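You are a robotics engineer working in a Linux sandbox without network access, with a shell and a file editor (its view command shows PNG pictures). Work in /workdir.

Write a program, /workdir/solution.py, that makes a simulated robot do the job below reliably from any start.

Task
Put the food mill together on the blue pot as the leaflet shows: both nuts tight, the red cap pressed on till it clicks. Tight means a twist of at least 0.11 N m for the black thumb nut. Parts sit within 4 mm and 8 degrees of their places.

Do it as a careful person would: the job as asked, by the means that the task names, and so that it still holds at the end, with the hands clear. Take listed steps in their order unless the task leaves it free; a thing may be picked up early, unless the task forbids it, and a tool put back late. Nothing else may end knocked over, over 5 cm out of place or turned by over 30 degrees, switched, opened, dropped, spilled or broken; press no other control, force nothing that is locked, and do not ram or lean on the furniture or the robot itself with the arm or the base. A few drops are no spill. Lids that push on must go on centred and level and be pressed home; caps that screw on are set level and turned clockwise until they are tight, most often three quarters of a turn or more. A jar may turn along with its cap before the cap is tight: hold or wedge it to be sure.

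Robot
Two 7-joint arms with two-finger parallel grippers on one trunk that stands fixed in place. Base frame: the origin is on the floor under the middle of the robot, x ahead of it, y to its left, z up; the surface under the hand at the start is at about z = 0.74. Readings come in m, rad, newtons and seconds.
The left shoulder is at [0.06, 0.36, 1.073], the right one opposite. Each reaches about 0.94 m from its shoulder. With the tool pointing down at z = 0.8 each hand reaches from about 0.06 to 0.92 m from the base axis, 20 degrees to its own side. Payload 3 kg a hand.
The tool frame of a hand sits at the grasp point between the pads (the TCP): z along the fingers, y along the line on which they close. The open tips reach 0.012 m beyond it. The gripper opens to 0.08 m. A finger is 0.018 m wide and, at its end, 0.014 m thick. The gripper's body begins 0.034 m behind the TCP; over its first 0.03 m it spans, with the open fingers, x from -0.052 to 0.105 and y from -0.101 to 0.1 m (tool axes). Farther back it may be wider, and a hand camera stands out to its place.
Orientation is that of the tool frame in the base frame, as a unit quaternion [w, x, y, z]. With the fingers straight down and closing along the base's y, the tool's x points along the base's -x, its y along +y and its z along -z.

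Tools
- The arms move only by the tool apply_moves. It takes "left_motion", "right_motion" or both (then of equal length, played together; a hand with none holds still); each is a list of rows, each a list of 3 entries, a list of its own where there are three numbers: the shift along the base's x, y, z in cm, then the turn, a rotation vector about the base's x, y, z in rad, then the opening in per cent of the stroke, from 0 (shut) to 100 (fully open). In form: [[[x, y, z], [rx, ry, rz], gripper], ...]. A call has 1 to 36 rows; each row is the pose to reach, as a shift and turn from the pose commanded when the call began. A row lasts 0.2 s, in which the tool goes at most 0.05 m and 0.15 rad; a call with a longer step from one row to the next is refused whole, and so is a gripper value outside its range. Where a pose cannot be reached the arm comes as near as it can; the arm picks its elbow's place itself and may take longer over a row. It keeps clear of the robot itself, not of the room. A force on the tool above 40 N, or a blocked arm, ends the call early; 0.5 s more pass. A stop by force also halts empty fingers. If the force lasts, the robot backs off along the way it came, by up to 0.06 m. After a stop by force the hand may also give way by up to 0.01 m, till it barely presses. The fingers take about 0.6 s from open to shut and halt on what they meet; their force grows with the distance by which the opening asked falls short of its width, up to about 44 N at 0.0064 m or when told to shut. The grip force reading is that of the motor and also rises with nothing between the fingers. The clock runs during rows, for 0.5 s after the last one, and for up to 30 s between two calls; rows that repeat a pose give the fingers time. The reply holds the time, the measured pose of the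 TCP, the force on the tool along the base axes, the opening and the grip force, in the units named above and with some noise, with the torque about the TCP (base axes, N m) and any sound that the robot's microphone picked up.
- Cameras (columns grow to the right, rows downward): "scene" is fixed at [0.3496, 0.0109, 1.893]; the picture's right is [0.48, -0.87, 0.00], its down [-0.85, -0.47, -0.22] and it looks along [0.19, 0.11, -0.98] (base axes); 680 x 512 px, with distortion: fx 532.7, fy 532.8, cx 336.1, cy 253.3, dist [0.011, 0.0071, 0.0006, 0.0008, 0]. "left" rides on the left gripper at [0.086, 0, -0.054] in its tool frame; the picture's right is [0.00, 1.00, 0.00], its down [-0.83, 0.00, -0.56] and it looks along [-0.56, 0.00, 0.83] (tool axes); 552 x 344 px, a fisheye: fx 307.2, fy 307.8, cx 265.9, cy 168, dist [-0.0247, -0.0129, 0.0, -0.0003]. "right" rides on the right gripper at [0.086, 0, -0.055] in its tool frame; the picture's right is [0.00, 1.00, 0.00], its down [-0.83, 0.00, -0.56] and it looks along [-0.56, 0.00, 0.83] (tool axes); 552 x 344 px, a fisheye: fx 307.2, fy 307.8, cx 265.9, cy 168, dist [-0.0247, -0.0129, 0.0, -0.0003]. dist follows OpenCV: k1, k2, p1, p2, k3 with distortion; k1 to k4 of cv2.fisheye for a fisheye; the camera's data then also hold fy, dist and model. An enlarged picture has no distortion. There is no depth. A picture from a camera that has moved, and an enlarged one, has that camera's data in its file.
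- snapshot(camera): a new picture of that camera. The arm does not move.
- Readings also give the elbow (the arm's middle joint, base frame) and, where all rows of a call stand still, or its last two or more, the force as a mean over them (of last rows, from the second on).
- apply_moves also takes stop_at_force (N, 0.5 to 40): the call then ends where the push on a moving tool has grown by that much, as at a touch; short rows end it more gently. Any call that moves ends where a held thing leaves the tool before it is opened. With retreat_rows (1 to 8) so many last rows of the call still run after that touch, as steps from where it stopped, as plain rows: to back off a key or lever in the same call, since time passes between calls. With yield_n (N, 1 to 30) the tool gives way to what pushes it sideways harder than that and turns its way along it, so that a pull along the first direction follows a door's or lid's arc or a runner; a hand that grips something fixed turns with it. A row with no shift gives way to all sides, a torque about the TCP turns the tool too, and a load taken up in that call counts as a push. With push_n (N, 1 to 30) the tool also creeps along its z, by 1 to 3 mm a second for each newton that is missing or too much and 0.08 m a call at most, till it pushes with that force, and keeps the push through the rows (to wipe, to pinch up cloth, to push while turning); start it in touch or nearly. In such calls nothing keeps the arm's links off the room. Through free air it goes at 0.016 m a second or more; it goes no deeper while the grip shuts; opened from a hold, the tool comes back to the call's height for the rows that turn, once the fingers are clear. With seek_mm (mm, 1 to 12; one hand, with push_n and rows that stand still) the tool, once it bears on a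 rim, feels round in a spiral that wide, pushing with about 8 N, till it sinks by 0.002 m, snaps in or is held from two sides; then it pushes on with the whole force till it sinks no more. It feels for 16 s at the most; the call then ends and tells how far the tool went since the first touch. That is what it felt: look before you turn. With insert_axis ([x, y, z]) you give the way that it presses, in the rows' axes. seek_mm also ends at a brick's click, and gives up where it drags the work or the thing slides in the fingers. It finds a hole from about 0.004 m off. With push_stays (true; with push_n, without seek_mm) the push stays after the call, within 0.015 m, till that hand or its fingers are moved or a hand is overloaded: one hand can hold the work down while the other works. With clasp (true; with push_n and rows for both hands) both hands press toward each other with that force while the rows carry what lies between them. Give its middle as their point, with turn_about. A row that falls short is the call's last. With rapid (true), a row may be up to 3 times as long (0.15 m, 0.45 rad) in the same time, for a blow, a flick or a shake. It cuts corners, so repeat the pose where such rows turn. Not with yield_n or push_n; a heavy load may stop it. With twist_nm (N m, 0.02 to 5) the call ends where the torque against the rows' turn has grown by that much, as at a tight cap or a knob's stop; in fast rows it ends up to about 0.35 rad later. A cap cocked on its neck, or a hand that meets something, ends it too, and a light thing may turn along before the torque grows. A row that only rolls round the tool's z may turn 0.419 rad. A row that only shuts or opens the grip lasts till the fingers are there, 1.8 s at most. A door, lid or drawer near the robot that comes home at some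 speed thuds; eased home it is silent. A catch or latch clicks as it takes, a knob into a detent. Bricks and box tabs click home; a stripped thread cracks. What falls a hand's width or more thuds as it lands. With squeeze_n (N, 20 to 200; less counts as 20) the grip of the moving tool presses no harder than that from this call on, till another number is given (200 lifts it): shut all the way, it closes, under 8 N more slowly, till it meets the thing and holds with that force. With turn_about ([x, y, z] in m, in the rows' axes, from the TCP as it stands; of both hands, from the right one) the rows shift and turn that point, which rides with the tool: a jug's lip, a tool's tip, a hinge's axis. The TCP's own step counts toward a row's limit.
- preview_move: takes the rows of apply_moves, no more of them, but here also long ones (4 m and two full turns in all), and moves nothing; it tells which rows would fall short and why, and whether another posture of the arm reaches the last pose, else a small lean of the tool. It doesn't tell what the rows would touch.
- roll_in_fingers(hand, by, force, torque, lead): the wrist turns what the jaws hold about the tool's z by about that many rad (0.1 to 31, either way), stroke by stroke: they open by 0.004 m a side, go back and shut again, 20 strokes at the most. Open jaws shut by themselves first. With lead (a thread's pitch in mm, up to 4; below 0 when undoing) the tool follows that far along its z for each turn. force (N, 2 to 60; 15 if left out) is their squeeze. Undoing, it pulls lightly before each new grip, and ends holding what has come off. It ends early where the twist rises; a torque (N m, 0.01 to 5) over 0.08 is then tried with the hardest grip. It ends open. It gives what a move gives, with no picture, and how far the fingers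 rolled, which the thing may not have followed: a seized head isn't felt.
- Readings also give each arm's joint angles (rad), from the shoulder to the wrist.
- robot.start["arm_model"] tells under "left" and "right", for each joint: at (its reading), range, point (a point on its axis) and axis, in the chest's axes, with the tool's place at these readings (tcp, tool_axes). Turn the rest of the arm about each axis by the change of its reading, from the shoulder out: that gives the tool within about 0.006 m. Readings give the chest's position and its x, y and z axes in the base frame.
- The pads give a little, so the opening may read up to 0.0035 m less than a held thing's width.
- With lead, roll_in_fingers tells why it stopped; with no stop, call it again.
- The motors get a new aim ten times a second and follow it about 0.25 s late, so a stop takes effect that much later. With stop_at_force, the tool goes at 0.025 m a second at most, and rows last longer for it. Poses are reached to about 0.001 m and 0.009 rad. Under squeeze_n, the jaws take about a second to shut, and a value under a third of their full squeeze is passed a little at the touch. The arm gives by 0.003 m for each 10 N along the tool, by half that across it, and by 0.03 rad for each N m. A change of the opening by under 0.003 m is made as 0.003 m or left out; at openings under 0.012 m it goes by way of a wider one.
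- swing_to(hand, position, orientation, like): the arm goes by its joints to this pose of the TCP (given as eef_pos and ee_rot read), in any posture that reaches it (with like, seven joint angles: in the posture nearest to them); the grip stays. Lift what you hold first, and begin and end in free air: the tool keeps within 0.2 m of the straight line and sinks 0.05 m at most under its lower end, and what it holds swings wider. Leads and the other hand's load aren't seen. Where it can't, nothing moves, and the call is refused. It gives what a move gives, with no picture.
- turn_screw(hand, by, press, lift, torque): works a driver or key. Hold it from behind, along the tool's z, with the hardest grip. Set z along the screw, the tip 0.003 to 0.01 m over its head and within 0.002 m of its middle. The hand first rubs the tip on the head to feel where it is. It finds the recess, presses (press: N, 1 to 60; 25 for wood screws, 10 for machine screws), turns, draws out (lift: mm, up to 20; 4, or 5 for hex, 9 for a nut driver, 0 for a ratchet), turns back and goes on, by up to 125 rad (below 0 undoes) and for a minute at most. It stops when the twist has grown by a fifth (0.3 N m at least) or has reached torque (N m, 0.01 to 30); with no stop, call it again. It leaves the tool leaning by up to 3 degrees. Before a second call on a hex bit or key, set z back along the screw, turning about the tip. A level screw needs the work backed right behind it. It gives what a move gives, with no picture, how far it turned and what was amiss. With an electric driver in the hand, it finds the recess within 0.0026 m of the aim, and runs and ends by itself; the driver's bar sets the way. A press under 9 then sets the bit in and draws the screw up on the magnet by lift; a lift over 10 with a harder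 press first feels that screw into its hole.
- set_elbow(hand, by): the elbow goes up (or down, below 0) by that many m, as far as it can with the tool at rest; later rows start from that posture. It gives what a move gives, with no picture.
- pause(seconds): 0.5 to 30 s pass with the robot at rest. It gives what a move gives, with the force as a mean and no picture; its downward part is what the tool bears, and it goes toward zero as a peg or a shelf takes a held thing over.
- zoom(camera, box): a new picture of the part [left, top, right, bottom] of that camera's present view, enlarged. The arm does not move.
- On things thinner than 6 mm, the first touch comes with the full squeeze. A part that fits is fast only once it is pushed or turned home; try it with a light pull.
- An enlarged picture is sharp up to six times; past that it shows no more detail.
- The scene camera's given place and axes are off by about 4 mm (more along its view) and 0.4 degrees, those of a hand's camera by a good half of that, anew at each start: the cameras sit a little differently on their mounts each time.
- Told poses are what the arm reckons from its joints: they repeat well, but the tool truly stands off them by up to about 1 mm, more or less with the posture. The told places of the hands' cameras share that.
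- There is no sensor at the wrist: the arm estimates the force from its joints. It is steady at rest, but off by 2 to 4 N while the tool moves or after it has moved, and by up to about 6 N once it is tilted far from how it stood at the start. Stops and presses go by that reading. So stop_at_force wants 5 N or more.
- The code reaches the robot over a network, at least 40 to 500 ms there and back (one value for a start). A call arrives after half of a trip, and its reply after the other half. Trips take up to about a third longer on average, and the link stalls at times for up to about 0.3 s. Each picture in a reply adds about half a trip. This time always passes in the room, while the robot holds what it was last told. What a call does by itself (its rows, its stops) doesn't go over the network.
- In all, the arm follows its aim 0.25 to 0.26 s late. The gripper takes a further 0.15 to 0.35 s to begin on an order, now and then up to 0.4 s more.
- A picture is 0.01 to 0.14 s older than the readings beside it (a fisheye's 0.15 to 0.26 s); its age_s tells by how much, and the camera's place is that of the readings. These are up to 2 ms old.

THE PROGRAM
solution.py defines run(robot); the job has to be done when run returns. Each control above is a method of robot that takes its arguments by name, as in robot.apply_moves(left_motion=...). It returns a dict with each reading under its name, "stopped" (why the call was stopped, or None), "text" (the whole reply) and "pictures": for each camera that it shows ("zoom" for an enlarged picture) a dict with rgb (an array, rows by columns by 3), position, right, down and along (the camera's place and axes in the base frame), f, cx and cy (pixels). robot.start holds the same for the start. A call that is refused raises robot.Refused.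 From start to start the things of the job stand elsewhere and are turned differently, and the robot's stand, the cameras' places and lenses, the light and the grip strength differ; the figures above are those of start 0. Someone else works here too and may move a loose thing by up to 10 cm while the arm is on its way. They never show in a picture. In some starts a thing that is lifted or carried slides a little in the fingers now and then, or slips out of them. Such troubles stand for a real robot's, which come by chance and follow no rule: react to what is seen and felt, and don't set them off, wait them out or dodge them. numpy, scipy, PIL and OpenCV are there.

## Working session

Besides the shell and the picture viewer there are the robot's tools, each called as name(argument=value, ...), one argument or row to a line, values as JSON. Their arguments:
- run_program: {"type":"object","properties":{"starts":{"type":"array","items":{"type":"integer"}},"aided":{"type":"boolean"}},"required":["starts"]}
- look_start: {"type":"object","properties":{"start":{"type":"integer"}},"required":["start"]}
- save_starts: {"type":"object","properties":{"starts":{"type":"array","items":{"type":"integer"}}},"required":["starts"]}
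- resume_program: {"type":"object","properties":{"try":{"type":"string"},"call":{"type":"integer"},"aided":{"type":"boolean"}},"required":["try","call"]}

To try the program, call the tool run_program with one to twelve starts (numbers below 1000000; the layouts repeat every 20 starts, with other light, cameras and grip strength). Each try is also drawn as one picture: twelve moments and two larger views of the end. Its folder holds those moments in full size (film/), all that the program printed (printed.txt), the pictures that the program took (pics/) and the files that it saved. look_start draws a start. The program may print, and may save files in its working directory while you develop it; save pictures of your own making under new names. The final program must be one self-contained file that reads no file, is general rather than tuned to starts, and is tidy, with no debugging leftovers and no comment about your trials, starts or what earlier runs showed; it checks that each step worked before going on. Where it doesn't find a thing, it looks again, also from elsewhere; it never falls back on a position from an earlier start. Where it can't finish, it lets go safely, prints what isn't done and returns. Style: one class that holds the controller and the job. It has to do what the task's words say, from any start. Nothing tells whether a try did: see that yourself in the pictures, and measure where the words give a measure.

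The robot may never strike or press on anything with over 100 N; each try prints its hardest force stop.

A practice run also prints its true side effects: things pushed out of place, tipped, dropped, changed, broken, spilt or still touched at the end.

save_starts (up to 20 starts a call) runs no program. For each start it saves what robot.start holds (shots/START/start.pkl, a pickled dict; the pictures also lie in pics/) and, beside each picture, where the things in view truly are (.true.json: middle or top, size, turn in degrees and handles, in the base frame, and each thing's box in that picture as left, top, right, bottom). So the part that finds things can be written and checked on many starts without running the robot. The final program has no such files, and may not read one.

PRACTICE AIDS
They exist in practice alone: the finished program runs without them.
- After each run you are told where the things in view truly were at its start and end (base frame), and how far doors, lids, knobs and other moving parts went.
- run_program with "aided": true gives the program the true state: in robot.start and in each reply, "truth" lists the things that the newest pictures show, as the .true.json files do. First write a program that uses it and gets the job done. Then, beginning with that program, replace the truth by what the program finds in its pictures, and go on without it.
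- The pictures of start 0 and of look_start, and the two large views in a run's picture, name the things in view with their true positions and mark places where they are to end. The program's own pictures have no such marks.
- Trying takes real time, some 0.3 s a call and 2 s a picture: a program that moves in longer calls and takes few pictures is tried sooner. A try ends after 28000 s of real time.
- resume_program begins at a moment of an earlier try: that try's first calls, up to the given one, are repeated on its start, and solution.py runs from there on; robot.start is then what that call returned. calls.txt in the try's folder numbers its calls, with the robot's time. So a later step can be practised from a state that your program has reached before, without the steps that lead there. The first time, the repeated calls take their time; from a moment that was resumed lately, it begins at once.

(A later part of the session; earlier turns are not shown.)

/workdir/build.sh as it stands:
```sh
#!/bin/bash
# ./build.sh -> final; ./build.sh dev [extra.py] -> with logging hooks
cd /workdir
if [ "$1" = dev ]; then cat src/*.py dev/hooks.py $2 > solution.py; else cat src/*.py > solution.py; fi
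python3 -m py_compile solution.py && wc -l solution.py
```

```bash
cd /workdir && head -330 src/50_job.py
```

```text
# --------------------------------------------------------------------- job

def step(base, seat, entry, grip, width, drop=0.0):
    """One step of the leaflet, in millimetres.

    The part's foot goes to seat on its base and first meets it entry higher up.
    It is gripped at the height grip, where it is so wide, and is let go drop
    over its seat.
    """
    return SimpleNamespace(base=base, seat=shift(*np.array(seat) * MM), entry=entry * MM, grip=grip * MM,
                           width=width * MM, drop=drop * MM)


STEPS = {
    "hopper": step("pot", (0, 0, 60), 20, 51.6, 4.0),
    "disc": step("hopper", (0, 0, 3), 12, 22.5, 17.3, drop=2.5),
    "paddle": step("disc", (0, 0, 5), 13, 57, 9.2),
    "sleeve": step("paddle", (0, 0, 24), 62, 27, 19.2, drop=3.5),
    "bar": step("hopper", (0, 0, 60), 25, 13.7, 21.7),
    "nut 1": step("hopper", (98.1, 0, 68), 13, 15, 23.2, drop=7),
    "nut 2": step("hopper", (-98.1, 0, 68), 13, 15, 23.2, drop=7),
    "crank": step("paddle", (0, 0, 62), 24, 15, 19.2),
    "cap": step("paddle", (0, 0, 74), 12, 15, 19.2),
}
LOOK_GAP = 15 * MM
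PICK_GAP = 45 * MM
FINGER_PLAY = 16 * MM
NUT_TORQUE = 0.22
CAP_FORCE = 30


def kind_of(name):
    return name.split()[0]


def shape_of(name):
    return SHAPES[kind_of(name)]


def spread_of(name, sideways, upward, tilt, turn):
    """How far a fit may stray, in millimetres and degrees."""
    turn = min(turn * DEG, shape_of(name).period / 2)
    return [sideways * MM, sideways * MM, upward * MM, tilt * DEG, tilt * DEG, turn]


class FoodMill:
    """Drives the robot through the job. A step that goes wrong raises RuntimeError and is begun again."""

    def __init__(self, robot):
        self.robot, self.reply = robot, robot.start
        self.lenses = {hand: robot.start["pictures"][hand] for hand in SIDES}
        self.mounts = {hand: inverse(self.tool(hand)) @ told_camera(self.lenses[hand]) for hand in SIDES}
        self.openings = {hand: WIDE_OPEN for hand in SIDES}
        self.at = {}
        self.seated = []
        self.false_leads = []
        self.free_spots = []
        self.load = None

    # ------------------------------------------------------------- moving

    def tool(self, hand):
        w, x, y, z = self.reply[hand + "_ee_rot"]
        return pose(self.reply[hand + "_eef_pos"], Rotation.from_quat([x, y, z, w]).as_rotvec())

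    def width(self, hand):
        return self.reply[hand + "_gripper_width"]

    def send(self, hand, steps, **options):
        """Play rows of shifts and turns; returns why they were stopped, if they were."""
        percent = float(np.clip(100 * self.openings[hand] / WIDE_OPEN, 0, 100))
        rows = [[(100 * np.asarray(way, float)).tolist(), np.asarray(turn, float).tolist(), percent]
                for way, turn in steps]
        self.reply = self.robot.apply_moves(**{hand + "_motion": rows}, **options)
        return self.reply["stopped"]

    def follow(self, hand, poses, batch=22, **options):
        base = self.tool(hand)
        for first in range(0, len(poses), batch):
            part = poses[first:first + batch]
            stopped = self.send(hand, [((at - base)[:3, 3], rotvec(at @ inverse(base))) for at in part], **options)
            if stopped:
                return stopped
            base = part[-1]
        return None

    def go(self, hand, *stations, step=45 * MM, settle=2):
        """Move through stations in free air."""
        poses = [self.tool(hand)]
        for station in stations:
            poses += leg(hand, poses[-1], station, step)
        stopped = self.follow(hand, poses[1:] + poses[-1:] * settle)
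        if stopped or length((self.tool(hand) - stations[-1])[:3, 3]) > 8 * MM:
            raise RuntimeError(stopped or f"the {hand} arm fell short")

    def home_in(self, hand, goal):
        """Take a pose as exactly as the arm can."""
        for _ in range(4):
            self.go(hand, goal, step=15 * MM)
            if length((self.tool(hand) - goal)[:2, 3]) < 0.25 * MM:
                break

    def feel(self, hand, goal, force=6, step=MM):
        """Move slowly toward a pose; true if the tool met something on the way."""
        way = length((goal - self.tool(hand))[:3, 3])
        poses = leg(hand, self.tool(hand), goal, max(step, way / 33))
        return bool(self.follow(hand, poses + poses[-1:], batch=36, stop_at_force=force))

    def set_opening(self, hand, opening):
        self.openings[hand] = opening
        self.send(hand, [(np.zeros(3), np.zeros(3))])

    def clearance(self, hand, tool, opening, without=None, load=None):
        """The least gap between the hand in a pose, with its load, and all that is known."""
        clouds = [carry(at, shape_of(name).cloud) for name, at in self.at.items()
                  if name != without and apart(at, tool) < 0.3 + 2 * shape_of(name).radius]
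        cloud = np.vstack(clouds + [np.zeros((1, 3))])
        least = length(cloud - wrist_of(hand, tool)).min() - 70 * MM
        cloud = cloud[length(cloud - tool[:3, 3]) < 0.24]
        least = gap(HAND_BODY + finger_solids(opening), carry(inverse(tool), cloud)).min(initial=least)
        if load:
            least = gap(shape_of(load.name).solids, carry(inverse(tool @ load.pose), cloud)).min(initial=least)
        return least

    def travel(self, hand, goal, settle=2):
        """Go to a pose over the top of everything, with the other hand out of the way."""
        other = "right" if hand == "left" else "left"
        if goal is not PARKS[hand] and apart(self.tool(other), PARKS[other]) > 0.02:
            self.travel(other, PARKS[other], settle=0)
        start = self.tool(hand)
        lowest = TABLE + (0.13 if apart(start, goal) > 0.05 else 0.05)
        for height in np.arange(max(min(start[2, 3], goal[2, 3]), lowest), 1.2, 0.02):
            rise, sink = at_height(start, max(height, start[2, 3])), at_height(goal, max(height, goal[2, 3]))
            if all(self.clearance(hand, tool, self.openings[hand] or self.width(hand), load=self.load) > 12 * MM
                   for tool in [rise] + leg(hand, rise, sink, 25 * MM)[:-1]):
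                break
        stations = [station for station, end in ((rise, start), (sink, goal)) if station[2, 3] > end[2, 3] + MM]
        self.go(hand, *stations, goal, settle=settle)

    # ------------------------------------------------------------- seeing

    def view(self, hand, point, radius, without=None):
        """An enlarged picture of the surroundings of a point."""
        tool, lens = self.tool(hand), self.lenses[hand]
        camera = tool @ self.mounts[hand]
        local = carry(inverse(camera), point)
        half = max(np.arctan2(radius, length(local)) * lens["f"], 46)
        middle, size = fisheye_pixels(lens, local), np.array(lens["rgb"].shape[1::-1])
        low = np.clip(middle - half, 0, size - 92)
        box = np.r_[low, np.clip(middle + half, low + 92, size)]
        picture = self.robot.zoom(camera=hand, box=[int(side) for side in box])["pictures"]["zoom"]
        things = dict(self.at, **({self.load.name: tool @ self.load.pose} if self.load else {}))
        blockers = [(shape_of(name).solids, at) for name, at in things.items()
                    if name not in (without, "leaflet") and length(at[:2, 3] - point[:2]) < 0.2]
        return make_view(picture, camera, [(finger_solids(self.width(hand)), tool)] + blockers)

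    def calibrate(self, hand):
        """Find how the camera truly sits, from the finger tips in its picture."""
        tool, opening = self.tool(hand), self.width(hand)
        views = [self.view(hand, carry(tool, (0, side * (opening / 2 + 7 * MM), 0)), 22 * MM) for side in (-1, 1)]
        for view in views:
            view.blockers = []
        seen, quality = fit(finger_shape(opening), tool, views, [7 * MM] * 3 + [0.15 * DEG] * 3,
                            views[0].camera, tries=8000)
        if quality > 0.7:
            self.mounts[hand] = inverse(seen) @ views[0].camera
        return quality > 0.7

    def measure(self, name, hand, start, spread, focus=None, tries=1500):
        """Fit a thing near a pose, from where the hand is; returns the pose and the fit's quality."""
        part = shape_of(name)
        views = [self.view(hand, carry(start, part.middle), max(0.85 * part.radius + 2 * spread[0], 35 * MM), name)]
        if focus is not None:
            views.append(self.view(hand, focus, 35 * MM, name))
        at, quality = fit(part, start, views, spread, start @ shift(*part.middle), tries)
        return at, quality * looks_like(kind_of(name), at, views[0])

    def identify(self, name, hand):
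        """Fit a loose part whose place is only roughly known; a small one may lie any way up."""
        part, start = shape_of(name), self.at[name]
        if kind_of(name) not in TINTS or start[2, 3] > TABLE + 40 * MM:
            spread = spread_of(name, 8, 8, 18, 15)
            return self.measure(name, hand, start, spread, tries=15000)
        middle = np.r_[carry(start, part.middle)[:2], TABLE + BOARD / 2]
        view = self.view(hand, middle + part.middle, 40 * MM, name)
        stances = [shift(z=part.middle[2]) @ pitch(turn) for turn in (0, np.pi)]
        stances += [shift(z=11 * MM) @ spin(turn) @ pitch(np.pi / 2) for turn in np.arange(8) * 45 * DEG]
        best = start, 0.0
        for number, stance in enumerate(stances):
            if number == 2 and best[1] > 0.8:
                break
            centre = shift(*middle) @ stance
            at, quality = fit(part, centre @ shift(*-part.middle), [view],
                              spread_of(name, 9, 9, 8 if number < 2 else 26, 15), centre, 6000)
            if quality > best[1] + 0.04 and looks_like(kind_of(name), at, view):
                best = at, quality
        return best

    def viewpoints(self, name):
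        """Hands and poses from which to look at a thing, the nearest first."""
        part = shape_of(name)
        middle = carry(self.at[name], part.middle)
        found = []
        for hand in SIDES:
            bearing = azimuth(hand, middle)
            for turn in (0, -1.1, 1.1):
                for back in (0, 0.05, 0.1):
                    tool = (shift(*middle) @ spin(bearing) @ shift(-back, 0, 0.09 + part.radius)
                            @ spin(turn) @ TOOL_DOWN)
                    if np.isfinite(strain(hand, tool)) and self.clearance(hand, tool, WIDE_OPEN) > 12 * MM:
                        cost = length(middle - SHOULDERS[hand]) + apart(tool, self.tool(hand)) / 2 + abs(turn) / 10
                        found.append((cost + 3 * back, hand, tool))
                        break
        return [(hand, tool) for _, hand, tool in sorted(found, key=lambda entry: entry[0])]

    def inspect(self, name):
        """Look closely at a thing where it is thought to be; true if it is there."""
        for hand, tool in self.viewpoints(name)[:2]:
            self.openings[hand] = WIDE_OPEN
            self.travel(hand, tool)
            at, quality = self.identify(name, hand)
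            if quality > 0.6:
                self.at[name] = levelled(at) if tilt_of(at) < 2.5 * DEG else at
                return True
        return False

    def locate(self, name):
        """Make sure of a thing's pose, searching the table if it isn't where it was."""
        for attempt in range(4):
            if name in self.at and self.inspect(name):
                return
            if name in self.at:
                self.false_leads.append((kind_of(name), self.at.pop(name)))
            self.survey(0.03 * (attempt % 3 - 1))
        raise RuntimeError(f"the {name} is nowhere to be seen")

    def survey(self, offset=0.0):
        """Fly both cameras over the table and note where the loose things are."""
        shots = []
        for hand, lanes in (("right", (-0.32, -0.10)), ("left", (0.12, 0.34, 0.56))):
            stations = [(0.40, 22), (0.55, 22), (0.65, 3)]
            self.openings[hand] = WIDE_OPEN
            calibrated = False
            for y in lanes:
                for x, lean in stations:
                    tool = pitch(lean * DEG) @ TOOL_DOWN
                    tool[:3, 3] = (x + offset / 2, y + offset, 1.12) - (tool @ self.mounts[hand])[:3, 3]
                    self.travel(hand, tool, settle=1)
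                    calibrated = calibrated or self.calibrate(hand)
                    shots.append((hand, self.robot.snapshot(camera=hand)["pictures"][hand], self.tool(hand)))
                stations.reverse()
        table = table_map([(picture, tool @ self.mounts[hand]) for hand, picture, tool in shots],
                          (0.2, -0.62), (1.02, 0.8))
        self.at = {name: self.at[name] for name in self.seated if name in self.at}
        for name in ("leaflet", "hopper", "pot", "bar", "crank", "disc", "cap", "nut 1", "nut 2",
                     "paddle", "sleeve", "bush"):
            if name not in self.at:
                self.note_best_match(table, name)
        self.free_spots = free_spots(table, [at[:2, 3] for name, at in self.at.items() if name != "leaflet"],
                                     self.free_spots)

    def note_best_match(self, table, name):
        kind, part = kind_of(name), shape_of(name)
        matches = [] if kind in ("nut", "cap") else outline_matches(table, kind)
        matches = [match for match in matches if match[0] > {"leaflet": 0.25, "sleeve": 0.3, "bush": 0.3}.get(kind, 0)]
        for _, at in matches + (tint_matches(table, kind) if kind in TINTS else []):
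            middle = carry(at, part.middle)[:2]
            taken = any(length(carry(there, shape_of(other).cloud)[:, :2] - middle).min() < 11 * MM
                        for other, there in self.at.items() if (other, kind) != ("paddle", "bush"))
            if not taken and not any(kind == lead and apart(at, there) < 10 * MM for lead, there in self.false_leads):
                self.at[name] = at
                return

    # ----------------------------------------------------------- planning

    def grasps(self, name):
        """Ways to take a part, as (cost, hand, tool pose in the part's frame, pitch), the best first."""
        at, part, spec = self.at[name], shape_of(name), STEPS[name]
        lean = at[:3, :3].T @ swing_and_yaw(at)[0]
        level = np.arctan2(lean[1], lean[0]) - np.pi / 2
        upright = tilt_of(at) < 35 * DEG
        if name == "hopper":
            ways = [(spin(turn) @ shift(0, 80 * MM, spec.grip) @ pose(turn=(-33 * DEG, 0, 0)) @ spin(flip) @ TOOL_DOWN, 0)
                    for turn in np.arange(24) * 15 * DEG for flip in (0, np.pi)]
        else:
            turns = level + np.arange(24) * 15 * DEG if upright else (level, level + np.pi)
            pitches = np.array([0, -12, 12, -22, 22]) if upright else np.arange(-160, 161, 3)
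            depth = min(spec.grip, part.height - 6 * MM) if upright else part.middle[2] + MM
            ways = [(shift(z=depth) @ spin(turn) @ TOOL_DOWN @ pitch(angle)
                     @ shift(z=depth - spec.grip if upright else -4 * MM), angle)
                    for turn in ((0, np.pi) if name in ("bar", "crank") else turns) for angle in pitches * DEG]
        floor = max(TABLE, carry(at, part.cloud)[:, 2].min() - MM)
        tips = np.array([(x, y, 12 * MM) for x in (-9 * MM, 9 * MM) for y in (-0.03, 0.03)])
        found = []
        for grasp, angle in ways:
            sunk = np.clip(floor + MM - carry(at @ grasp, tips)[:, 2].min(), 0, 3 * MM)
            grasp = grasp @ shift(z=-sunk)
            tool = at @ grasp
            if carry(tool, HAND_CORNERS)[:, 2].min() < TABLE + BOARD + 1.5 * MM:
                continue
            for hand in SIDES:
                cost = max(strain(hand, tool), strain(hand, tool @ shift(z=-PICK_GAP)))
                if np.isfinite(cost):
                    around = self.clearance(hand, tool, spec.width + FINGER_PLAY, without=name)
                    own = gap(HAND_BODY + finger_solids(spec.width + FINGER_PLAY), carry(inverse(grasp), part.cloud))
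                    if min(around, own.min()) > MM:
                        cost += max(0, 1 - around / (20 * MM)) * 2 + upright * abs(angle) / (15 * DEG)
                        found.append((cost + self.blind_side(name, grasp), hand, grasp, angle))
        return sorted(found, key=lambda entry: entry[0])

    @staticmethod
    def blind_side(name, grasp):
        """What it costs to hold a part so that it hides its own seat from the camera."""
        facing = np.arctan2(grasp[1, 0], grasp[0, 0])
        if name == "paddle":
            return min(abs(wrap(facing - 150 * DEG, np.pi)) / (25 * DEG), 1.0)
        return 100.0 if name == "crank" and abs(facing) < np.pi / 2 else 0.0

    def seat(self, name, yaw=0.0):
        """Where a part belongs, turned as near to a yaw as the leaflet allows."""
        seat = self.at[STEPS[name].base] @ STEPS[name].seat
        if name == "hopper":
            wanted = azimuth("left", seat[:3, 3]) + np.pi / 2
            yaw += np.sign(wrap(wanted - yaw, np.pi)) * max(abs(wrap(wanted - yaw, np.pi)) - 15 * DEG, 0)
        elif name in ("paddle", "bar", "crank"):
            wanted = yaw_of(self.at["paddle"]) + np.pi / 2 if name == "crank" else yaw_of(self.at["hopper"])
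            yaw += wrap(wanted - yaw, np.pi)
        return seat @ spin(yaw - yaw_of(seat))
```

```bash
cd /workdir && tail -n +331 src/50_job.py; cat dev/hooks.py
```

```text
    def plan_fitting(self, name):
        """The hand, grasp and final yaw with which a part can go straight to its seat, if any."""
        spec, best = STEPS[name], (np.inf, None)
        yaws = {round(wrap(yaw_of(self.seat(name, yaw))), 3) for yaw in np.arange(24) * 15 * DEG}
        seats = [(yaw, self.seat(name, yaw)) for yaw in yaws]
        for cost, hand, grasp, angle in self.grasps(name):
            if cost > min(best[0], 50) or abs(angle) > 25 * DEG:
                continue
            options = [(max(strain(hand, seat @ shift(z=rise) @ grasp) for rise in (0, spec.entry + 0.08)), yaw, seat)
                       for yaw, seat in seats]
            for extra, yaw, seat in sorted(options, key=lambda entry: entry[0]):
                if cost + extra >= best[0]:
                    break
                tool = seat @ shift(z=spec.drop) @ grasp
                if self.clearance(hand, tool, spec.width + 10 * MM, without=name) > 0.7 * MM:
                    best = cost + extra, (hand, grasp, yaw)
        return best[1]

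    def plan_transfer(self, name):
        """The hand, grasp and resting pose that make a part easier to take: nearer, upright, or turned."""
        part, best = shape_of(name), (np.inf, None)
        spots = [spot for spot, room in self.free_spots if room > length(part.cloud[:, :2]).max() + 10 * MM]
        spots = sorted(spots or [self.at[name][:2, 3]], key=lambda spot: length(spot - (0.45, 0.0)))[:25]
        for cost, hand, grasp, angle in self.grasps(name):
            leftover = np.clip(0, -22 * DEG - angle, 38 * DEG - angle)
            cost = cost % 100 + abs(leftover) / (2 * DEG)
            if cost > best[0]:
                continue
            stance = pose(turn=grasp[:3, 1] * leftover)
            stance[2, 3] = TABLE - carry(stance, part.cloud)[:, 2].min()
            for spot in spots:
                for heading in np.arange(12) * 30 * DEG:
                    rest = shift(*spot) @ spin(heading) @ stance
                    again = levelled(rest) @ TOOL_DOWN if name == "crank" else shift(*spot, TABLE) @ TOOL_DOWN
                    total = cost + strain(hand, rest @ grasp) + strain("left", again) + length(spot - (0.45, 0.0))
                    if total < best[0] and self.clearance(hand, rest @ grasp, WIDE_OPEN, without=name) > 15 * MM \
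                            and self.clearance("left", shift(z=15 * MM) @ again, WIDE_OPEN, without=name) > 5 * MM:
                        best = total, (hand, grasp, rest)
        if best[1] is None:
            raise RuntimeError(f"no hand can take the {name}")
        return best[1]

    # ------------------------------------------------------------ handling

    def pick(self, name, hand, grasp):
        spec, before = STEPS[name], self.at[name]
        self.openings[hand] = spec.width + FINGER_PLAY + 20 * MM * (name != "hopper")
        self.travel(hand, before @ grasp @ shift(z=-PICK_GAP))
        at, quality = self.measure(name, hand, before, spread_of(name, 4, 3, 1.5, 3))
        if quality < 0.5:
            raise RuntimeError(f"the {name} is no longer where it was")
        if tilt_of(before) < 2.5 * DEG:
            at = levelled(at)
        tool = at @ grasp
        self.openings[hand] = spec.width + FINGER_PLAY
        self.go(hand, tool @ shift(z=-28 * MM), step=15 * MM, settle=1)
        self.feel(hand, tool, force=8, step=3 * MM)
        if length((self.tool(hand) - tool)[:3, 3]) > 4 * MM:
            self.go(hand, tool @ shift(z=-PICK_GAP))
            raise RuntimeError(f"the fingers met something beside the {name}")
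        self.set_opening(hand, 0)
        if abs(self.width(hand) - spec.width) > 2.5 * MM:
            self.set_opening(hand, spec.width + FINGER_PLAY)
            self.go(hand, tool @ shift(z=-PICK_GAP))
            raise RuntimeError(f"the fingers missed the {name}")
        self.load = SimpleNamespace(name=name, hand=hand, pose=inverse(self.tool(hand)) @ at, origin=at)
        del self.at[name]
        self.go(hand, shift(z=30 * MM) @ self.tool(hand), step=10 * MM, settle=0)

    def measure_load(self, wide=True):
        """Find how the part lies in the fingers."""
        load = self.load
        tool, part = self.tool(load.hand), shape_of(load.name)
        start = tool @ load.pose
        view = self.view(load.hand, carry(start, part.middle), max(0.9 * part.radius, 35 * MM), load.name)
        turn = min(part.period / 2, (15 if kind_of(load.name) == "nut" else 4) * DEG)
        closing = start[:3, :3].T @ tool[:3, 1]
        frame = pose(tool[:3, 3], rotvec(start @ spin(np.arctan2(closing[1], closing[0]) - np.pi / 2)))
        frame = tool if load.name == "hopper" else frame
        spread = [6 * MM, 1.5 * MM, 6 * MM, 2 * DEG, 12 * DEG, turn] if wide else [MM, MM, MM, DEG, DEG, turn / 4]
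        at, quality = fit(part, start, [view], spread, frame, 6000 if wide else 500)
        if quality < 0.5:
            raise RuntimeError(f"the {load.name} doesn't lie in the fingers as it should")
        load.pose = inverse(tool) @ at

    def release(self):
        load, self.load = self.load, None
        self.at[load.name] = self.tool(load.hand) @ load.pose
        self.set_opening(load.hand, STEPS[load.name].width + 11 * MM)
        self.go(load.hand, self.tool(load.hand) @ shift(z=-PICK_GAP), step=15 * MM, settle=0)

    def set_down(self, rest):
        """Lower the load onto the table or a board, and let it go."""
        hand, tool = self.load.hand, rest @ inverse(self.load.pose)
        self.travel(hand, shift(z=BOARD + 12 * MM) @ tool, settle=0)
        self.feel(hand, shift(z=-2 * MM) @ tool)
        self.release()

    def place(self, yaw):
        """Line the load up over its seat by sight, and lower it by feel."""
        name, hand = self.load.name, self.load.hand
        spec = STEPS[name]

        def over(height):
            return self.seat(name, yaw) @ shift(z=height) @ inverse(self.load.pose)

        def look_at_base(spread):
            focus = carry(self.seat(name, yaw), (0, 0, spec.entry)) if spec.entry * (name not in ("hopper", "disc", "bar")) else None
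            at, quality = self.measure(spec.base, hand, self.at[spec.base], spread_of(spec.base, *spread), focus)
            if quality > 0.55:
                self.at[spec.base] = at
            return quality > 0.55

        aside = self.seat(name, yaw) @ spin(0.5 * (name == "bar")) @ inverse(self.seat(name, yaw))
        self.travel(hand, aside @ over(spec.entry + 0.075))
        self.measure_load()
        if not look_at_base((5, 2, 1, 5)):
            raise RuntimeError(f"the {spec.base} is no longer where it was")
        self.go(hand, over(spec.entry + LOOK_GAP), step=20 * MM)
        self.measure_load()
        look_at_base((1.5, 1, 0.5, 0.05 if name == "bar" else 1))
        self.home_in(hand, over(spec.entry + 3 * MM))
        height = spec.entry
        across = self.tool(hand)[:2, 0] / length(self.tool(hand)[:2, 0])
        for x, y in ((0, 0), (1, 0), (-1, 0), (0, 1), (0, -1), (2, 0), (-2, 0), (1, 1.5), (1, -1.5), (-1, 1.5), (-1, -1.5)):
            nudge = shift(*(x * across + y * across[::-1] * (-1, 1)) * 0.6 * MM)
            if x or y:
                self.home_in(hand, nudge @ over(height + 2.5 * MM))
            goal = over(spec.drop - (0 if spec.drop else 1.5 * MM))
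            self.feel(hand, shift(z=goal[2, 3] - self.tool(hand)[2, 3]) @ self.tool(hand))
            height = (self.tool(hand) - over(0))[2, 3]
            if height < spec.drop + 2.5 * MM or name == "cap":
                self.release()
                return
        raise RuntimeError(f"the {name} won't go into its place")

    def sits(self, name):
        """Whether a part, as last seen, is on its seat."""
        at = self.at[name]
        error = inverse(self.seat(name, yaw_of(at))) @ at
        rise = STEPS[name].entry if kind_of(name) in ("nut", "cap") else 2 * MM
        return (length(error[:2, 3]) < 3.5 * MM and -2.5 * MM < error[2, 3] < rise
                and length(rotvec(error)) < (10 if kind_of(name) in ("nut", "cap") else 5) * DEG)

    # ---------------------------------------------------------------- steps

    def recover(self):
        """Get the hands free after something went wrong."""
        load = self.load
        if load and abs(self.width(load.hand) - STEPS[load.name].width) < 3 * MM:
            self.set_down(load.origin)
        elif load:
            self.load = None
            self.set_opening(load.hand, WIDE_OPEN)

    def install(self, name):
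        for _ in range(8):
            try:
                self.locate(name)
                if self.sits(name):
                    self.seated.append(name)
                    return True
                plan = self.plan_fitting(name)
                hand, grasp, goal = plan or self.plan_transfer(name)
                self.pick(name, hand, grasp)
                (self.place if plan else self.set_down)(goal)
            except RuntimeError as trouble:
                print(f"{name}: {trouble}")
                self.recover()
        return False

    def assemble(self):
        self.survey()
        self.locate("pot")
        self.seated.append("pot")
        for name in STEPS:
            if not self.install(name):
                print("not done:", name)
                break
        for hand in SIDES:
            self.travel(hand, PARKS[hand], settle=0)


def run(robot):
    FoodMill(robot).assemble()


# ======================= DEV HOOKS =======================
import pickle, time, os, traceback
np.set_printoptions(precision=1, suppress=True, linewidth=200)
LOG = open('log.txt', 'w')
_print = print
def log(*a): _print(*a, file=LOG, flush=True)
def print(*a): _print(*a); log('!!', *a)
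class Spy:
    def __init__(s, r): s.r = r; s.n = 0; s.truth = r.start.get('truth', []); s.start = r.start; s.Refused = r.Refused; s.t = 0
    def __getattr__(s, k):
        f = getattr(s.r, k)
        def g(**kw):
            r = f(**kw); s.n += 1; s.t = r.get('t', s.t)
            if r.get('truth'): s.truth = r['truth']
            extra = [x for x in r['text'].split('\n') if not x.startswith(('left_', 'right_', 'chest', 't:', 'left joints', 'right joints', 'stops so', 'stopped in'))]
            if k not in ('zoom', 'snapshot'):
                h = kw.get('hand') or ('left' if 'left_motion' in kw else 'right')
                o = {a: b for a, b in kw.items() if 'motion' not in a}
                if o or extra or VERBOSE: log(f'    #{s.n} t={s.t} {h[0]}', np.array(r[h + '_eef_pos']) * 1000, 'w', r[h + '_gripper_width'], 'F', r[h + '_ft_force'], 'M', r[h + '_ft_torque'], o or '', ' | '.join(extra)[:300])
            return r
        return g
VERBOSE = False
_fit = fit; NF = [0]; CUR = {}
def overlay(part, at, view):
    im = view.rgb.copy(); im = (im * min(3.0, max(1.0, 110 / max(np.median(im), 1)))).clip(0, 255).astype(np.uint8); vis = visible(part, at, view)
    if vis.sum() < 1: return im
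    px, n = project(part.edges[vis], at[None], view); off, c = nearest_edges(view, px[0], n[0], 2.5)
    for p, nn, o, cc in zip(px[0], n[0], off, c):
        t = nn[::-1] * [1, -1] * 2.0
        cv2.line(im, tuple(((p - t) * 16).astype(int)), tuple(((p + t) * 16).astype(int)), (0, 255, 0) if abs(o) < 1.3 and cc > 0.03 else (255, 0, 255), 1, cv2.LINE_AA, 4)
    return im[::-1, ::-1]
def fit(part, start, views, spread, frame=None, tries=1500):
    t0 = time.process_time(); at, q = _fit(part, start, views, spread, frame, tries); NF[0] += 1
    k = ([k for k, v in SHAPES.items() if v is part] + ['fingers'])[0]; spy = CUR['spy']
    tr = [t for t in spy.truth if t['name'].split()[-1] == k and 'centre' in t]; e = ''
    if tr:
        mid = carry(at, part.middle); t = min(tr, key=lambda t: length(mid - t['centre']))
        e = f"err {(mid - t['centre']) * 1000} T.tilt {t['tilt']} T.yaw {t['yaw']}"
    log(f'  fit{NF[0]} #{spy.n} {k} q={q:.2f} at', at[:3, 3] * 1000, 'moved', (at - start)[:3, 3] * 1000, f'tilt {tilt_of(at) / DEG:.1f} yaw {yaw_of(at) / DEG:.1f}', e, f'{time.process_time() - t0:.1f}s')
    ims = [overlay(part, at, v) for v in views]; H = max(i.shape[0] for i in ims)
    cv2.imwrite(f'fit{NF[0]:03d}_{k}.jpg', np.hstack([np.pad(i, ((0, H - i.shape[0]), (0, 0), (0, 0))) for i in ims])[..., ::-1])
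    return at, q
def traced(name):
    f = getattr(FoodMill, name)
    def g(self, *a, **k):
        log(f'{name} #{self.robot.n} t={self.robot.t} cpu={time.process_time():.0f}', *[x for x in a if isinstance(x, (str, float))])
        if name in ('install', 'tighten', 'press_cap', 'place'):
            pickle.dump({k: v for k, v in vars(self).items() if k not in ('robot', 'reply')}, open(f'state_{self.robot.n + CUR.get("n0", 0)}_{name}.pkl', 'wb'))
        r = f(self, *a, **k)
        if name == 'survey': log('   ', {k: (v[:3, 3] * 1000).round().tolist() for k, v in self.at.items()}, len(self.free_spots))
        if name.startswith('plan') and r: log('   ->', r[0], 'pitch/yaw at pick', np.degrees(tool_angles(r[0], self.at[a[0]] @ r[1])[0]), round(np.degrees(tool_angles(r[0], self.at[a[0]] @ r[1])[1])), 'goal', round(np.degrees(r[2])) if np.isscalar(r[2]) else (r[2][:3, 3] * 1000, round(tilt_of(r[2]) / DEG)))
        return r
    setattr(FoodMill, name, g)
for _n in ('survey', 'install', 'pick', 'place', 'set_down', 'plan_fitting', 'plan_transfer', 'tighten', 'press_cap', 'recover', 'release'):
    if hasattr(FoodMill, _n): traced(_n)
def run(robot):
    spy = CUR['spy'] = Spy(robot); t0 = time.time()
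    try:
        dev_main(spy)
    except Exception:
        print(traceback.format_exc()[-1500:])
    print(f'end t={spy.t} calls={spy.n} cpu={time.process_time():.0f} real={time.time() - t0:.0f}')
def resumed(spy, path):
    m = FoodMill.__new__(FoodMill); m.robot, m.reply = spy, spy.start; vars(m).update(pickle.load(open(path, 'rb')))
    CUR['n0'] = int(os.path.basename(path).split('_')[1]); m.reply = spy.pause(seconds=0.5); return m
def dev_main(spy): FoodMill(spy).assemble()
```

```bash
cd /workdir && ./build.sh dev && ls runs | tail -5
```

```text
1215 solution.py
012_start16
012_start3
012_start32
012_start6
012_start7
```

run_program(
  starts=[0,1,2,3,4,5],
  aided=true,
)

```text
start 0: the program ran to its end; ended at 190 s after 101 calls; force stops 0; side effects: none; picture: runs/013_start0/film.png
truly, at the start (base frame, m): blue enamel pot middle [0.603, 0.143, 0.78], turned 178.0 degrees; mill hopper middle [0.636, 0.442, 0.788], turned 72.0 degrees; sieve disc middle [0.608, -0.299, 0.754], turned -3.0 degrees; mill paddle middle [0.61, 0.016, 0.786], turned -84.0 degrees; spacer sleeve middle [0.449, 0.217, 0.754], turned 34.0 degrees; cross bar middle [0.396, 0.274, 0.744], turned -88.0 degrees; mill crank middle [0.564, -0.165, 0.771], turned 103.0 degrees; black thumb nut middle [0.601, -0.408, 0.748], turned -14.0 degrees; black thumb nut middle [0.499, -0.093, 0.756], turned 73.0 degrees; red spindle cap middle [0.458, -0.013, 0.757], turned -59.0 degrees; hopper board middle [0.591, 0.406, 0.744], turned -89.0 degrees; paddle board middle [0.59, -0.142, 0.752], turned -89.0 degrees
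truly, at the end (base frame, m): blue enamel pot middle [0.603, 0.143, 0.78], turned 178.0 degrees; mill hopper middle [0.603, 0.143, 0.841], turned 54.0 degrees; sieve disc middle [0.603, 0.143, 0.812], turned 42.0 degrees; mill paddle middle [0.61, 0.016, 0.786], turned -84.0 degrees; spacer sleeve middle [0.449, 0.217, 0.754], turned 34.0 degrees; cross bar middle [0.396, 0.274, 0.744], turned -88.0 degrees; mill crank middle [0.564, -0.165, 0.771], turned 103.0 degrees; black thumb nut middle [0.601, -0.408, 0.748], turned -14.0 degrees; black thumb nut middle [0.499, -0.093, 0.756], turned 73.0 degrees; red spindle cap middle [0.458, -0.013, 0.757], turned -59.0 degrees
paddle: no hand can take the paddle
paddle: no hand can take the paddle
paddle: no hand can take the paddle
paddle: no hand can take the paddle
paddle: no hand can take the paddle
paddle: no hand can take the paddle
paddle: no hand can take the paddle
paddle: no hand can take the paddle
not done: paddle
end t=190.2 calls=101 cpu=38 real=209

start 1: the program ran to its end; ended at 140 s after 85 calls; force stops 0; side effects: none; picture: runs/013_start1/film.png
truly, at the start (base frame, m): blue enamel pot middle [0.645, 0.172, 0.78], turned -67.0 degrees; mill hopper middle [0.656, 0.572, 0.788], turned -85.0 degrees; sieve disc middle [0.826, -0.161, 0.757], turned 3.0 degrees; mill paddle middle [0.719, -0.028, 0.791], turned -177.0 degrees; spacer sleeve middle [0.503, 0.295, 0.754], turned 95.0 degrees; cross bar middle [0.486, 0.47, 0.752], turned -74.0 degrees; mill crank middle [0.647, -0.137, 0.771], turned 23.0 degrees; black thumb nut middle [0.529, -0.181, 0.756], turned -57.0 degrees; black thumb nut middle [0.569, -0.136, 0.756], turned -87.0 degrees; red spindle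 cap middle [0.744, -0.222, 0.757], turned 110.0 degrees; food mill leaflet middle [0.93, 0.268, 0.873], turned -98.0 degrees; hopper board middle [0.612, 0.568, 0.744], turned -85.0 degrees; paddle board middle [0.67, -0.116, 0.752], turned -88.0 degrees
truly, at the end (base frame, m): blue enamel pot middle [0.644, 0.172, 0.78], turned -67.0 degrees; mill hopper middle [0.644, 0.172, 0.841], turned -123.0 degrees; sieve disc middle [0.826, -0.161, 0.757], turned 3.0 degrees; mill paddle middle [0.719, -0.028, 0.791], turned -177.0 degrees; spacer sleeve middle [0.503, 0.295, 0.754], turned 95.0 degrees; cross bar middle [0.486, 0.47, 0.752], turned -74.0 degrees; mill crank middle [0.647, -0.137, 0.771], turned 23.0 degrees; black thumb nut middle [0.529, -0.181, 0.756], turned -57.0 degrees; black thumb nut middle [0.569, -0.136, 0.756], turned -87.0 degrees; red spindle cap middle [0.744, -0.222, 0.757], turned 110.0 degrees; hopper board middle [0.612, 0.568, 0.744], turned -85.0 degrees
disc: no hand can take the disc
disc: no hand can take the disc
disc: no hand can take the disc
disc: no hand can take the disc
disc: no hand can take the disc
disc: no hand can take the disc
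disc: no hand can take the disc
disc: no hand can take the disc
not done: disc
end t=139.9 calls=85 cpu=30 real=156

start 2: the program ran to its end; ended at 594 s after 306 calls; force stops 0; side effects: none; picture: runs/013_start2/film.png
truly, at the start (base frame, m): blue enamel pot middle [0.562, 0.066, 0.78], turned 9.0 degrees; mill hopper middle [0.603, 0.318, 0.788], turned 90.0 degrees; sieve disc middle [0.668, -0.31, 0.757], turned 165.0 degrees; mill paddle middle [0.723, -0.007, 0.783], turned 81.0 degrees; spacer sleeve middle [0.432, 0.026, 0.754], turned 110.0 degrees; cross bar middle [0.445, 0.426, 0.752], turned 87.0 degrees; mill crank middle [0.543, -0.213, 0.771], turned -143.0 degrees; black thumb nut middle [0.537, -0.407, 0.748], turned -134.0 degrees; black thumb nut middle [0.436, -0.413, 0.748], turned 23.0 degrees; red spindle cap middle [0.511, -0.319, 0.757], turned -103.0 degrees; paddle board middle [0.58, -0.225, 0.752], turned -90.0 degrees; hopper board middle [0.568, 0.37, 0.744], turned -98.0 degrees
truly, at the end (base frame, m): blue enamel pot middle [0.562, 0.066, 0.78], turned 9.0 degrees; mill hopper middle [0.562, 0.066, 0.841], turned 60.0 degrees; sieve disc middle [0.562, 0.067, 0.812], turned -157.0 degrees; mill paddle middle [0.562, 0.067, 0.85], turned 59.0 degrees; spacer sleeve middle [0.562, 0.067, 0.845], turned -175.0 degrees; cross bar middle [0.562, 0.067, 0.864], turned 60.0 degrees; mill crank middle [0.543, -0.213, 0.771], turned -143.0 degrees; black thumb nut middle [0.538, -0.409, 0.748], turned -135.0 degrees; black thumb nut middle [0.436, -0.413, 0.748], turned 23.0 degrees; red spindle cap middle [0.511, -0.319, 0.757], turned -103.0 degrees
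nut 1: the right arm fell short
nut 1: the right arm fell short
nut 1: the right arm fell short
nut 1: the right arm fell short
nut 1: the right arm fell short
nut 1: the right arm fell short
nut 1: the right arm fell short
nut 1: the right arm fell short
not done: nut 1
end t=594.0 calls=306 cpu=43 real=520

start 3: the program ran to its end; ended at 1065 s after 807 calls; force stops 0; side effects: none; picture: runs/013_start3/film.png
truly, at the start (base frame, m): blue enamel pot middle [0.595, 0.044, 0.78], turned 170.0 degrees; mill hopper middle [0.571, 0.424, 0.788], turned 68.0 degrees; sieve disc middle [0.684, -0.339, 0.756], turned 116.0 degrees; mill paddle middle [0.465, -0.125, 0.791], turned 115.0 degrees; spacer sleeve middle [0.794, -0.176, 0.754], turned -50.0 degrees; cross bar middle [0.4, 0.299, 0.752], turned -82.0 degrees; mill crank middle [0.506, -0.241, 0.771], turned 153.0 degrees; black thumb nut middle [0.566, -0.312, 0.756], turned -36.0 degrees; black thumb nut middle [0.391, 0.035, 0.748], turned -154.0 degrees; red spindle cap middle [0.502, -0.317, 0.757], turned -102.0 degrees; paddle board middle [0.53, -0.225, 0.752], turned -90.0 degrees; food mill leaflet middle [0.892, 0.102, 0.873], turned -81.0 degrees; hopper board middle [0.521, 0.381, 0.744], turned -85.0 degrees
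truly, at the end (base frame, m): blue enamel pot middle [0.595, 0.044, 0.78], turned 170.0 degrees; mill hopper middle [0.596, 0.044, 0.841], turned 60.0 degrees; sieve disc middle [0.595, 0.042, 0.812], turned 160.0 degrees; mill paddle middle [0.588, 0.055, 0.85], turned 109.0 degrees; spacer sleeve middle [0.794, -0.176, 0.754], turned -50.0 degrees; cross bar middle [0.4, 0.299, 0.752], turned -81.0 degrees; mill crank middle [0.506, -0.241, 0.771], turned 153.0 degrees; black thumb nut middle [0.566, -0.312, 0.756], turned -36.0 degrees; black thumb nut middle [0.391, 0.035, 0.748], turned -154.0 degrees; red spindle cap middle [0.502, -0.317, 0.757], turned -102.0 degrees; hopper board middle [0.521, 0.381, 0.744], turned -85.0 degrees
paddle: the paddle is nowhere to be seen
paddle: the paddle is nowhere to be seen
paddle: the right arm fell short
paddle: the right arm fell short
paddle: the right arm fell short
paddle: the right arm fell short
paddle: the right arm fell short
not done: paddle
end t=1065.3 calls=807 cpu=158 real=1423

start 4: the program ran to its end; ended at 1039 s after 704 calls; force stops 0; side effects: none; picture: runs/013_start4/film.png
truly, at the start (base frame, m): blue enamel pot middle [0.614, 0.187, 0.78], turned 11.0 degrees; mill hopper middle [0.576, 0.504, 0.788], turned -79.0 degrees; sieve disc middle [0.61, -0.19, 0.757], turned -90.0 degrees; mill paddle middle [0.61, -0.06, 0.794], turned -90.0 degrees; spacer sleeve middle [0.671, -0.31, 0.754], turned 52.0 degrees; cross bar middle [0.419, 0.455, 0.752], turned -102.0 degrees; mill crank middle [0.505, -0.164, 0.771], turned -90.0 degrees; black thumb nut middle [0.385, 0.128, 0.748], turned 58.0 degrees; black thumb nut middle [0.459, -0.084, 0.756], turned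 37.0 degrees; red spindle cap middle [0.412, -0.153, 0.757], turned -119.0 degrees; paddle board middle [0.53, -0.125, 0.752], turned -90.0 degrees
truly, at the end (base frame, m): blue enamel pot middle [0.614, 0.187, 0.78], turned 11.0 degrees; mill hopper middle [0.614, 0.187, 0.841], turned -121.0 degrees; sieve disc middle [0.613, 0.187, 0.812], turned -46.0 degrees; mill paddle middle [0.613, 0.187, 0.85], turned -120.0 degrees; spacer sleeve middle [0.612, 0.188, 0.845], turned 96.0 degrees; cross bar middle [0.613, 0.187, 0.864], turned -121.0 degrees; mill crank middle [0.505, -0.164, 0.771], turned -90.0 degrees; black thumb nut middle [0.385, 0.128, 0.748], turned 58.0 degrees; black thumb nut middle [0.461, -0.076, 0.756], turned 40.0 degrees; red spindle cap middle [0.412, -0.153, 0.757], turned -119.0 degrees; hopper board middle [0.532, 0.495, 0.744], turned -79.0 degrees
nut 1: the nut 1 won't go into its place
nut 1: the nut 1 won't go into its place
nut 1: the nut 1 won't go into its place
nut 1: the nut 1 won't go into its place
nut 1: the nut 1 won't go into its place
nut 1: the nut 1 won't go into its place
nut 1: the nut 1 won't go into its place
nut 1: the nut 1 won't go into its place
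not done: nut 1
end t=1038.5 calls=704 cpu=46 real=1580

start 5: the program ran to its end; ended at 138 s after 80 calls; force stops 0; side effects: none; picture: runs/013_start5/film.png
truly, at the start (base frame, m): blue enamel pot middle [0.674, 0.266, 0.78], turned -11.0 degrees; mill hopper middle [0.673, 0.522, 0.788], turned -95.0 degrees; sieve disc middle [0.743, -0.176, 0.757], turned -68.0 degrees; mill paddle middle [0.656, 0.082, 0.79], turned -133.0 degrees; spacer sleeve middle [0.532, 0.259, 0.754], turned 2.0 degrees; cross bar middle [0.546, 0.626, 0.752], turned -104.0 degrees; mill crank middle [0.635, -0.101, 0.771], turned 108.0 degrees; black thumb nut middle [0.458, 0.003, 0.748], turned 32.0 degrees; black thumb nut middle [0.548, 0.167, 0.748], turned -72.0 degrees; red spindle cap middle [0.788, 0.042, 0.757], turned -45.0 degrees; paddle board middle [0.661, -0.051, 0.752], turned -87.0 degrees; hopper board middle [0.628, 0.526, 0.744], turned -95.0 degrees
truly, at the end (base frame, m): blue enamel pot middle [0.674, 0.266, 0.78], turned -11.0 degrees; mill hopper middle [0.674, 0.266, 0.841], turned -114.0 degrees; sieve disc middle [0.743, -0.176, 0.757], turned -68.0 degrees; mill paddle middle [0.656, 0.082, 0.79], turned -133.0 degrees; spacer sleeve middle [0.532, 0.259, 0.754], turned 2.0 degrees; cross bar middle [0.546, 0.626, 0.752], turned -104.0 degrees; mill crank middle [0.635, -0.101, 0.771], turned 108.0 degrees; black thumb nut middle [0.458, 0.003, 0.748], turned 32.0 degrees; black thumb nut middle [0.548, 0.167, 0.748], turned -72.0 degrees; red spindle cap middle [0.788, 0.042, 0.757], turned -45.0 degrees; hopper board middle [0.628, 0.526, 0.744], turned -95.0 degrees
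disc: no hand can take the disc
disc: no hand can take the disc
disc: no hand can take the disc
disc: no hand can take the disc
disc: no hand can take the disc
disc: no hand can take the disc
disc: no hand can take the disc
disc: no hand can take the disc
not done: disc
end t=138.3 calls=80 cpu=25 real=159
```

```bash
cd /workdir && cut -c1-260 runs/013_start0/log.txt | head -90
```

```text
survey #0 t=0 cpu=1
  fit1 #4 fingers q=0.92 at [ 458.6 -319.1 1039.9] moved [0.4 1.3 2.1] tilt 158.3 yaw -0.2  0.4s
  fit2 #19 fingers q=0.92 at [ 459.8  122.8 1032.4] moved [ 0.4  2.9 -4.6] tilt 158.0 yaw -1.1  0.3s
    {'leaflet': [866.0, 148.0, 740.0], 'hopper': [634.0, 440.0, 748.0], 'pot': [602.0, 142.0, 740.0], 'bar': [396.0, 274.0, 740.0], 'crank': [572.0, -196.0, 740.0], 'disc': [608.0, -302.0, 740.0], 'cap': [458.0, -12.0, 744.0], 'nut 1': [602.0, -404.0, 744.0], 
  fit3 #38 pot q=1.00 at [603.1 142.5 739.2] moved [ 1.1  0.5 -0.8] tilt 0.1 yaw 0.0 err [ 0.1 -0.5 -0.8] T.tilt 0 T.yaw 178.0 0.4s
install #38 t=63.4 cpu=13 hopper
  fit4 #40 hopper q=0.95 at [636.9 441.9 745.6] moved [ 2.9  1.9 -2.4] tilt 0.2 yaw 72.5 err [ 0.9 -0.2 -1.9] T.tilt 0 T.yaw 72.0 0.5s
plan_fitting #40 t=67.0 cpu=14 hopper
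   -> left pitch/yaw at pick [ 22.3 -24.3   0. ] -47 goal 53
pick #40 t=67.0 cpu=14 hopper left
  fit5 #42 hopper q=0.95 at [637.  441.8 746.8] moved [ 0.1 -0.   1.3] tilt 0.1 yaw 72.6 err [ 1.  -0.3 -0.7] T.tilt 0 T.yaw 72.0 0.2s
    #44 t=76.9 l [578.2 387.5 798.3] w 0.0203 F [-1.6, -0.6, 0.2] M [-0.08, -0.12, -0.04] {'stop_at_force': 8} 
place #46 t=80.0 cpu=14 0.928
  fit6 #48 hopper q=0.82 at [602.4 143.9 896.2] moved [-0.9  1.9  1.3] tilt 1.6 yaw 54.3 err [ 0.7 -0.2 -1.3] T.tilt 2 T.yaw 55.0 0.4s
  fit7 #49 pot q=0.92 at [602.6 142.6 739.2] moved [-0.6  0.1 -0. ] tilt 0.0 yaw 0.0 err [-0.4 -0.4 -0.8] T.tilt 0 T.yaw 178.0 0.2s
  fit8 #51 hopper q=0.87 at [602.6 143.3 833.6] moved [-0. -0. -0.] tilt 0.3 yaw 53.6 err [ 0.6  0.1 -0.9] T.tilt 0 T.yaw 55.0 0.4s
  fit9 #52 pot q=0.94 at [602.8 143.  739.1] moved [ 0.2  0.4 -0.1] tilt 0.0 yaw 0.0 err [-0.2 -0.  -0.9] T.tilt 0 T.yaw 178.0 0.1s
    #57 t=100.0 l [531.3 109.9 850.7] w 0.0025 F [-1.0, -0.7, -0.7] M [0.01, 0.04, -0.04] {'stop_at_force': 6} 
release #57 t=100.0 cpu=15
  fit10 #61 hopper q=0.88 at [603.3 142.6 797.6] moved [ 0.2 -0.2 -1.1] tilt 0.1 yaw 54.0 err [ 0.4 -0.4 -2.9] T.tilt 0 T.yaw 54.0 0.6s
install #61 t=106.1 cpu=16 disc
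  fit11 #64 disc q=0.98 at [ 609.  -299.1  743.2] moved [1.  2.9 3.2] tilt 6.4 yaw -0.0 err [ 1.1 -1.1 -1.9] T.tilt 7 T.yaw -3.0 0.3s
plan_fitting #64 t=114.8 cpu=17 disc
   -> right pitch/yaw at pick [ 6.4  0.2 -0. ] 47 goal 45
pick #64 t=114.8 cpu=17 disc right
  fit12 #66 disc q=0.98 at [ 608.7 -298.4  744.1] moved [-0.3  0.7  1. ] tilt 6.4 yaw 0.0 err [ 0.8 -0.4 -0.9] T.tilt 7 T.yaw -3.0 0.2s
    #68 t=124.1 r [ 608.7 -300.4  766.3] w 0.0331 F [-1.4, -1.0, -2.1] M [0.0, 0.02, -0.13] {'stop_at_force': 8} 
place #70 t=127.5 cpu=17 0.785
  fit13 #72 disc q=0.94 at [603.1 141.1 888.5] moved [-0.2 -0.9  1.3] tilt 0.3 yaw 44.6 err [ 1.2 -1.  -0.5] T.tilt 0 T.yaw 42.0 0.1s
  fit14 #73 hopper q=0.91 at [603.8 142.7 798.7] moved [0.5 0.1 1.2] tilt 0.1 yaw 54.7 err [ 0.7 -0.3 -1.8] T.tilt 0 T.yaw 54.0 0.2s
  fit15 #75 disc q=0.97 at [603.8 142.9 828.6] moved [0. 0. 0.] tilt 0.2 yaw 45.1 err [ 0.8 -1.1 -0.4] T.tilt 0 T.yaw 42.0 0.2s
  fit16 #76 hopper q=0.87 at [603.5 142.6 799.1] moved [-0.3 -0.1  0.3] tilt 0.0 yaw 54.6 err [ 0.5 -0.4 -1.4] T.tilt 0 T.yaw 54.0 0.1s
    #79 t=143.0 r [603.4 143.6 825.9] w 0.0171 F [0.1, -0.6, 0.8] M [0.06, -0.07, 0.11] {'stop_at_force': 6} 
release #79 t=143.0 cpu=18
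  fit17 #83 disc q=0.99 at [603.9 143.2 801.1] moved [ 0.5  0.9 -3.6] tilt 0.7 yaw 45.1 err [ 0.9  0.1 -1.9] T.tilt 0 T.yaw 42.0 0.2s
install #83 t=148.6 cpu=18 paddle
  fit18 #85 paddle q=0.98 at [615.9  -2.9 746.4] moved [-0.1 -0.9  0.4] tilt 24.9 yaw 96.6 err [ 0.6 -1.6 -0.6] T.tilt 25 T.yaw -84.0 0.4s
plan_fitting #85 t=151.4 cpu=19 paddle
plan_transfer #85 t=151.4 cpu=20 paddle
!! paddle: no hand can take the paddle
recover #85 t=151.4 cpu=21
  fit19 #87 paddle q=0.97 at [615.9  -2.5 746.4] moved [-0.   0.4  0. ] tilt 24.9 yaw 96.6 err [ 0.6 -1.3 -0.6] T.tilt 25 T.yaw -84.0 0.3s
plan_fitting #87 t=155.8 cpu=21 paddle
plan_transfer #87 t=155.8 cpu=22 paddle
!! paddle: no hand can take the paddle
recover #87 t=155.8 cpu=23
  fit20 #89 paddle q=0.97 at [615.4  -2.8 746.4] moved [-0.4 -0.2  0. ] tilt 24.9 yaw 96.6 err [ 0.3 -1.4 -0.5] T.tilt 25 T.yaw -84.0 0.4s
plan_fitting #89 t=160.2 cpu=24 paddle
plan_transfer #89 t=160.2 cpu=25 paddle
!! paddle: no hand can take the paddle
recover #89 t=160.2 cpu=26
  fit21 #91 paddle q=0.98 at [615.2  -2.9 746.6] moved [-0.2 -0.1  0.2] tilt 24.9 yaw 96.6 err [ 0.1 -1.5 -0.4] T.tilt 25 T.yaw -84.0 0.4s
plan_fitting #91 t=164.6 cpu=26 paddle
plan_transfer #91 t=164.6 cpu=27 paddle
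!! paddle: no hand can take the paddle
recover #91 t=164.6 cpu=28
  fit22 #93 paddle q=0.97 at [615.5  -2.4 746.5] moved [ 0.3  0.4 -0.2] tilt 24.8 yaw 96.7 err [ 0.3 -1.1 -0.5] T.tilt 25 T.yaw -84.0 0.3s
plan_fitting #93 t=169.0 cpu=28 paddle
plan_transfer #93 t=169.0 cpu=29 paddle
!! paddle: no hand can take the paddle
recover #93 t=169.0 cpu=30
  fit23 #95 paddle q=0.97 at [615.6  -2.5 746.4] moved [ 0.1 -0.1 -0. ] tilt 24.8 yaw 96.6 err [ 0.4 -1.2 -0.5] T.tilt 25 T.yaw -84.0 0.4s
plan_fitting #95 t=173.4 cpu=31 paddle
plan_transfer #95 t=173.4 cpu=32 paddle
!! paddle: no hand can take the paddle
recover #95 t=173.4 cpu=33
  fit24 #97 paddle q=0.97 at [615.6  -2.2 746.5] moved [0.  0.3 0.1] tilt 24.8 yaw 96.6 err [ 0.4 -0.9 -0.5] T.tilt 25 T.yaw -84.0 0.4s
plan_fitting #97 t=177.9 cpu=33 paddle
plan_transfer #97 t=177.9 cpu=34 paddle
!! paddle: no hand can take the paddle
recover #97 t=177.9 cpu=35
  fit25 #99 paddle q=0.97 at [615.5  -2.8 746.4] moved [-0.2 -0.7 -0.1] tilt 25.0 yaw 96.6 err [ 0.3 -1.4 -0.6] T.tilt 25 T.yaw -84.0 0.3s
plan_fitting #99 t=182.2 cpu=36 paddle
plan_transfer #99 t=182.2 cpu=37 paddle
!! paddle: no hand can take the paddle
recover #99 t=182.2 cpu=38
!! not done: paddle
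!! end t=190.2 calls=101 cpu=38 real=209
```

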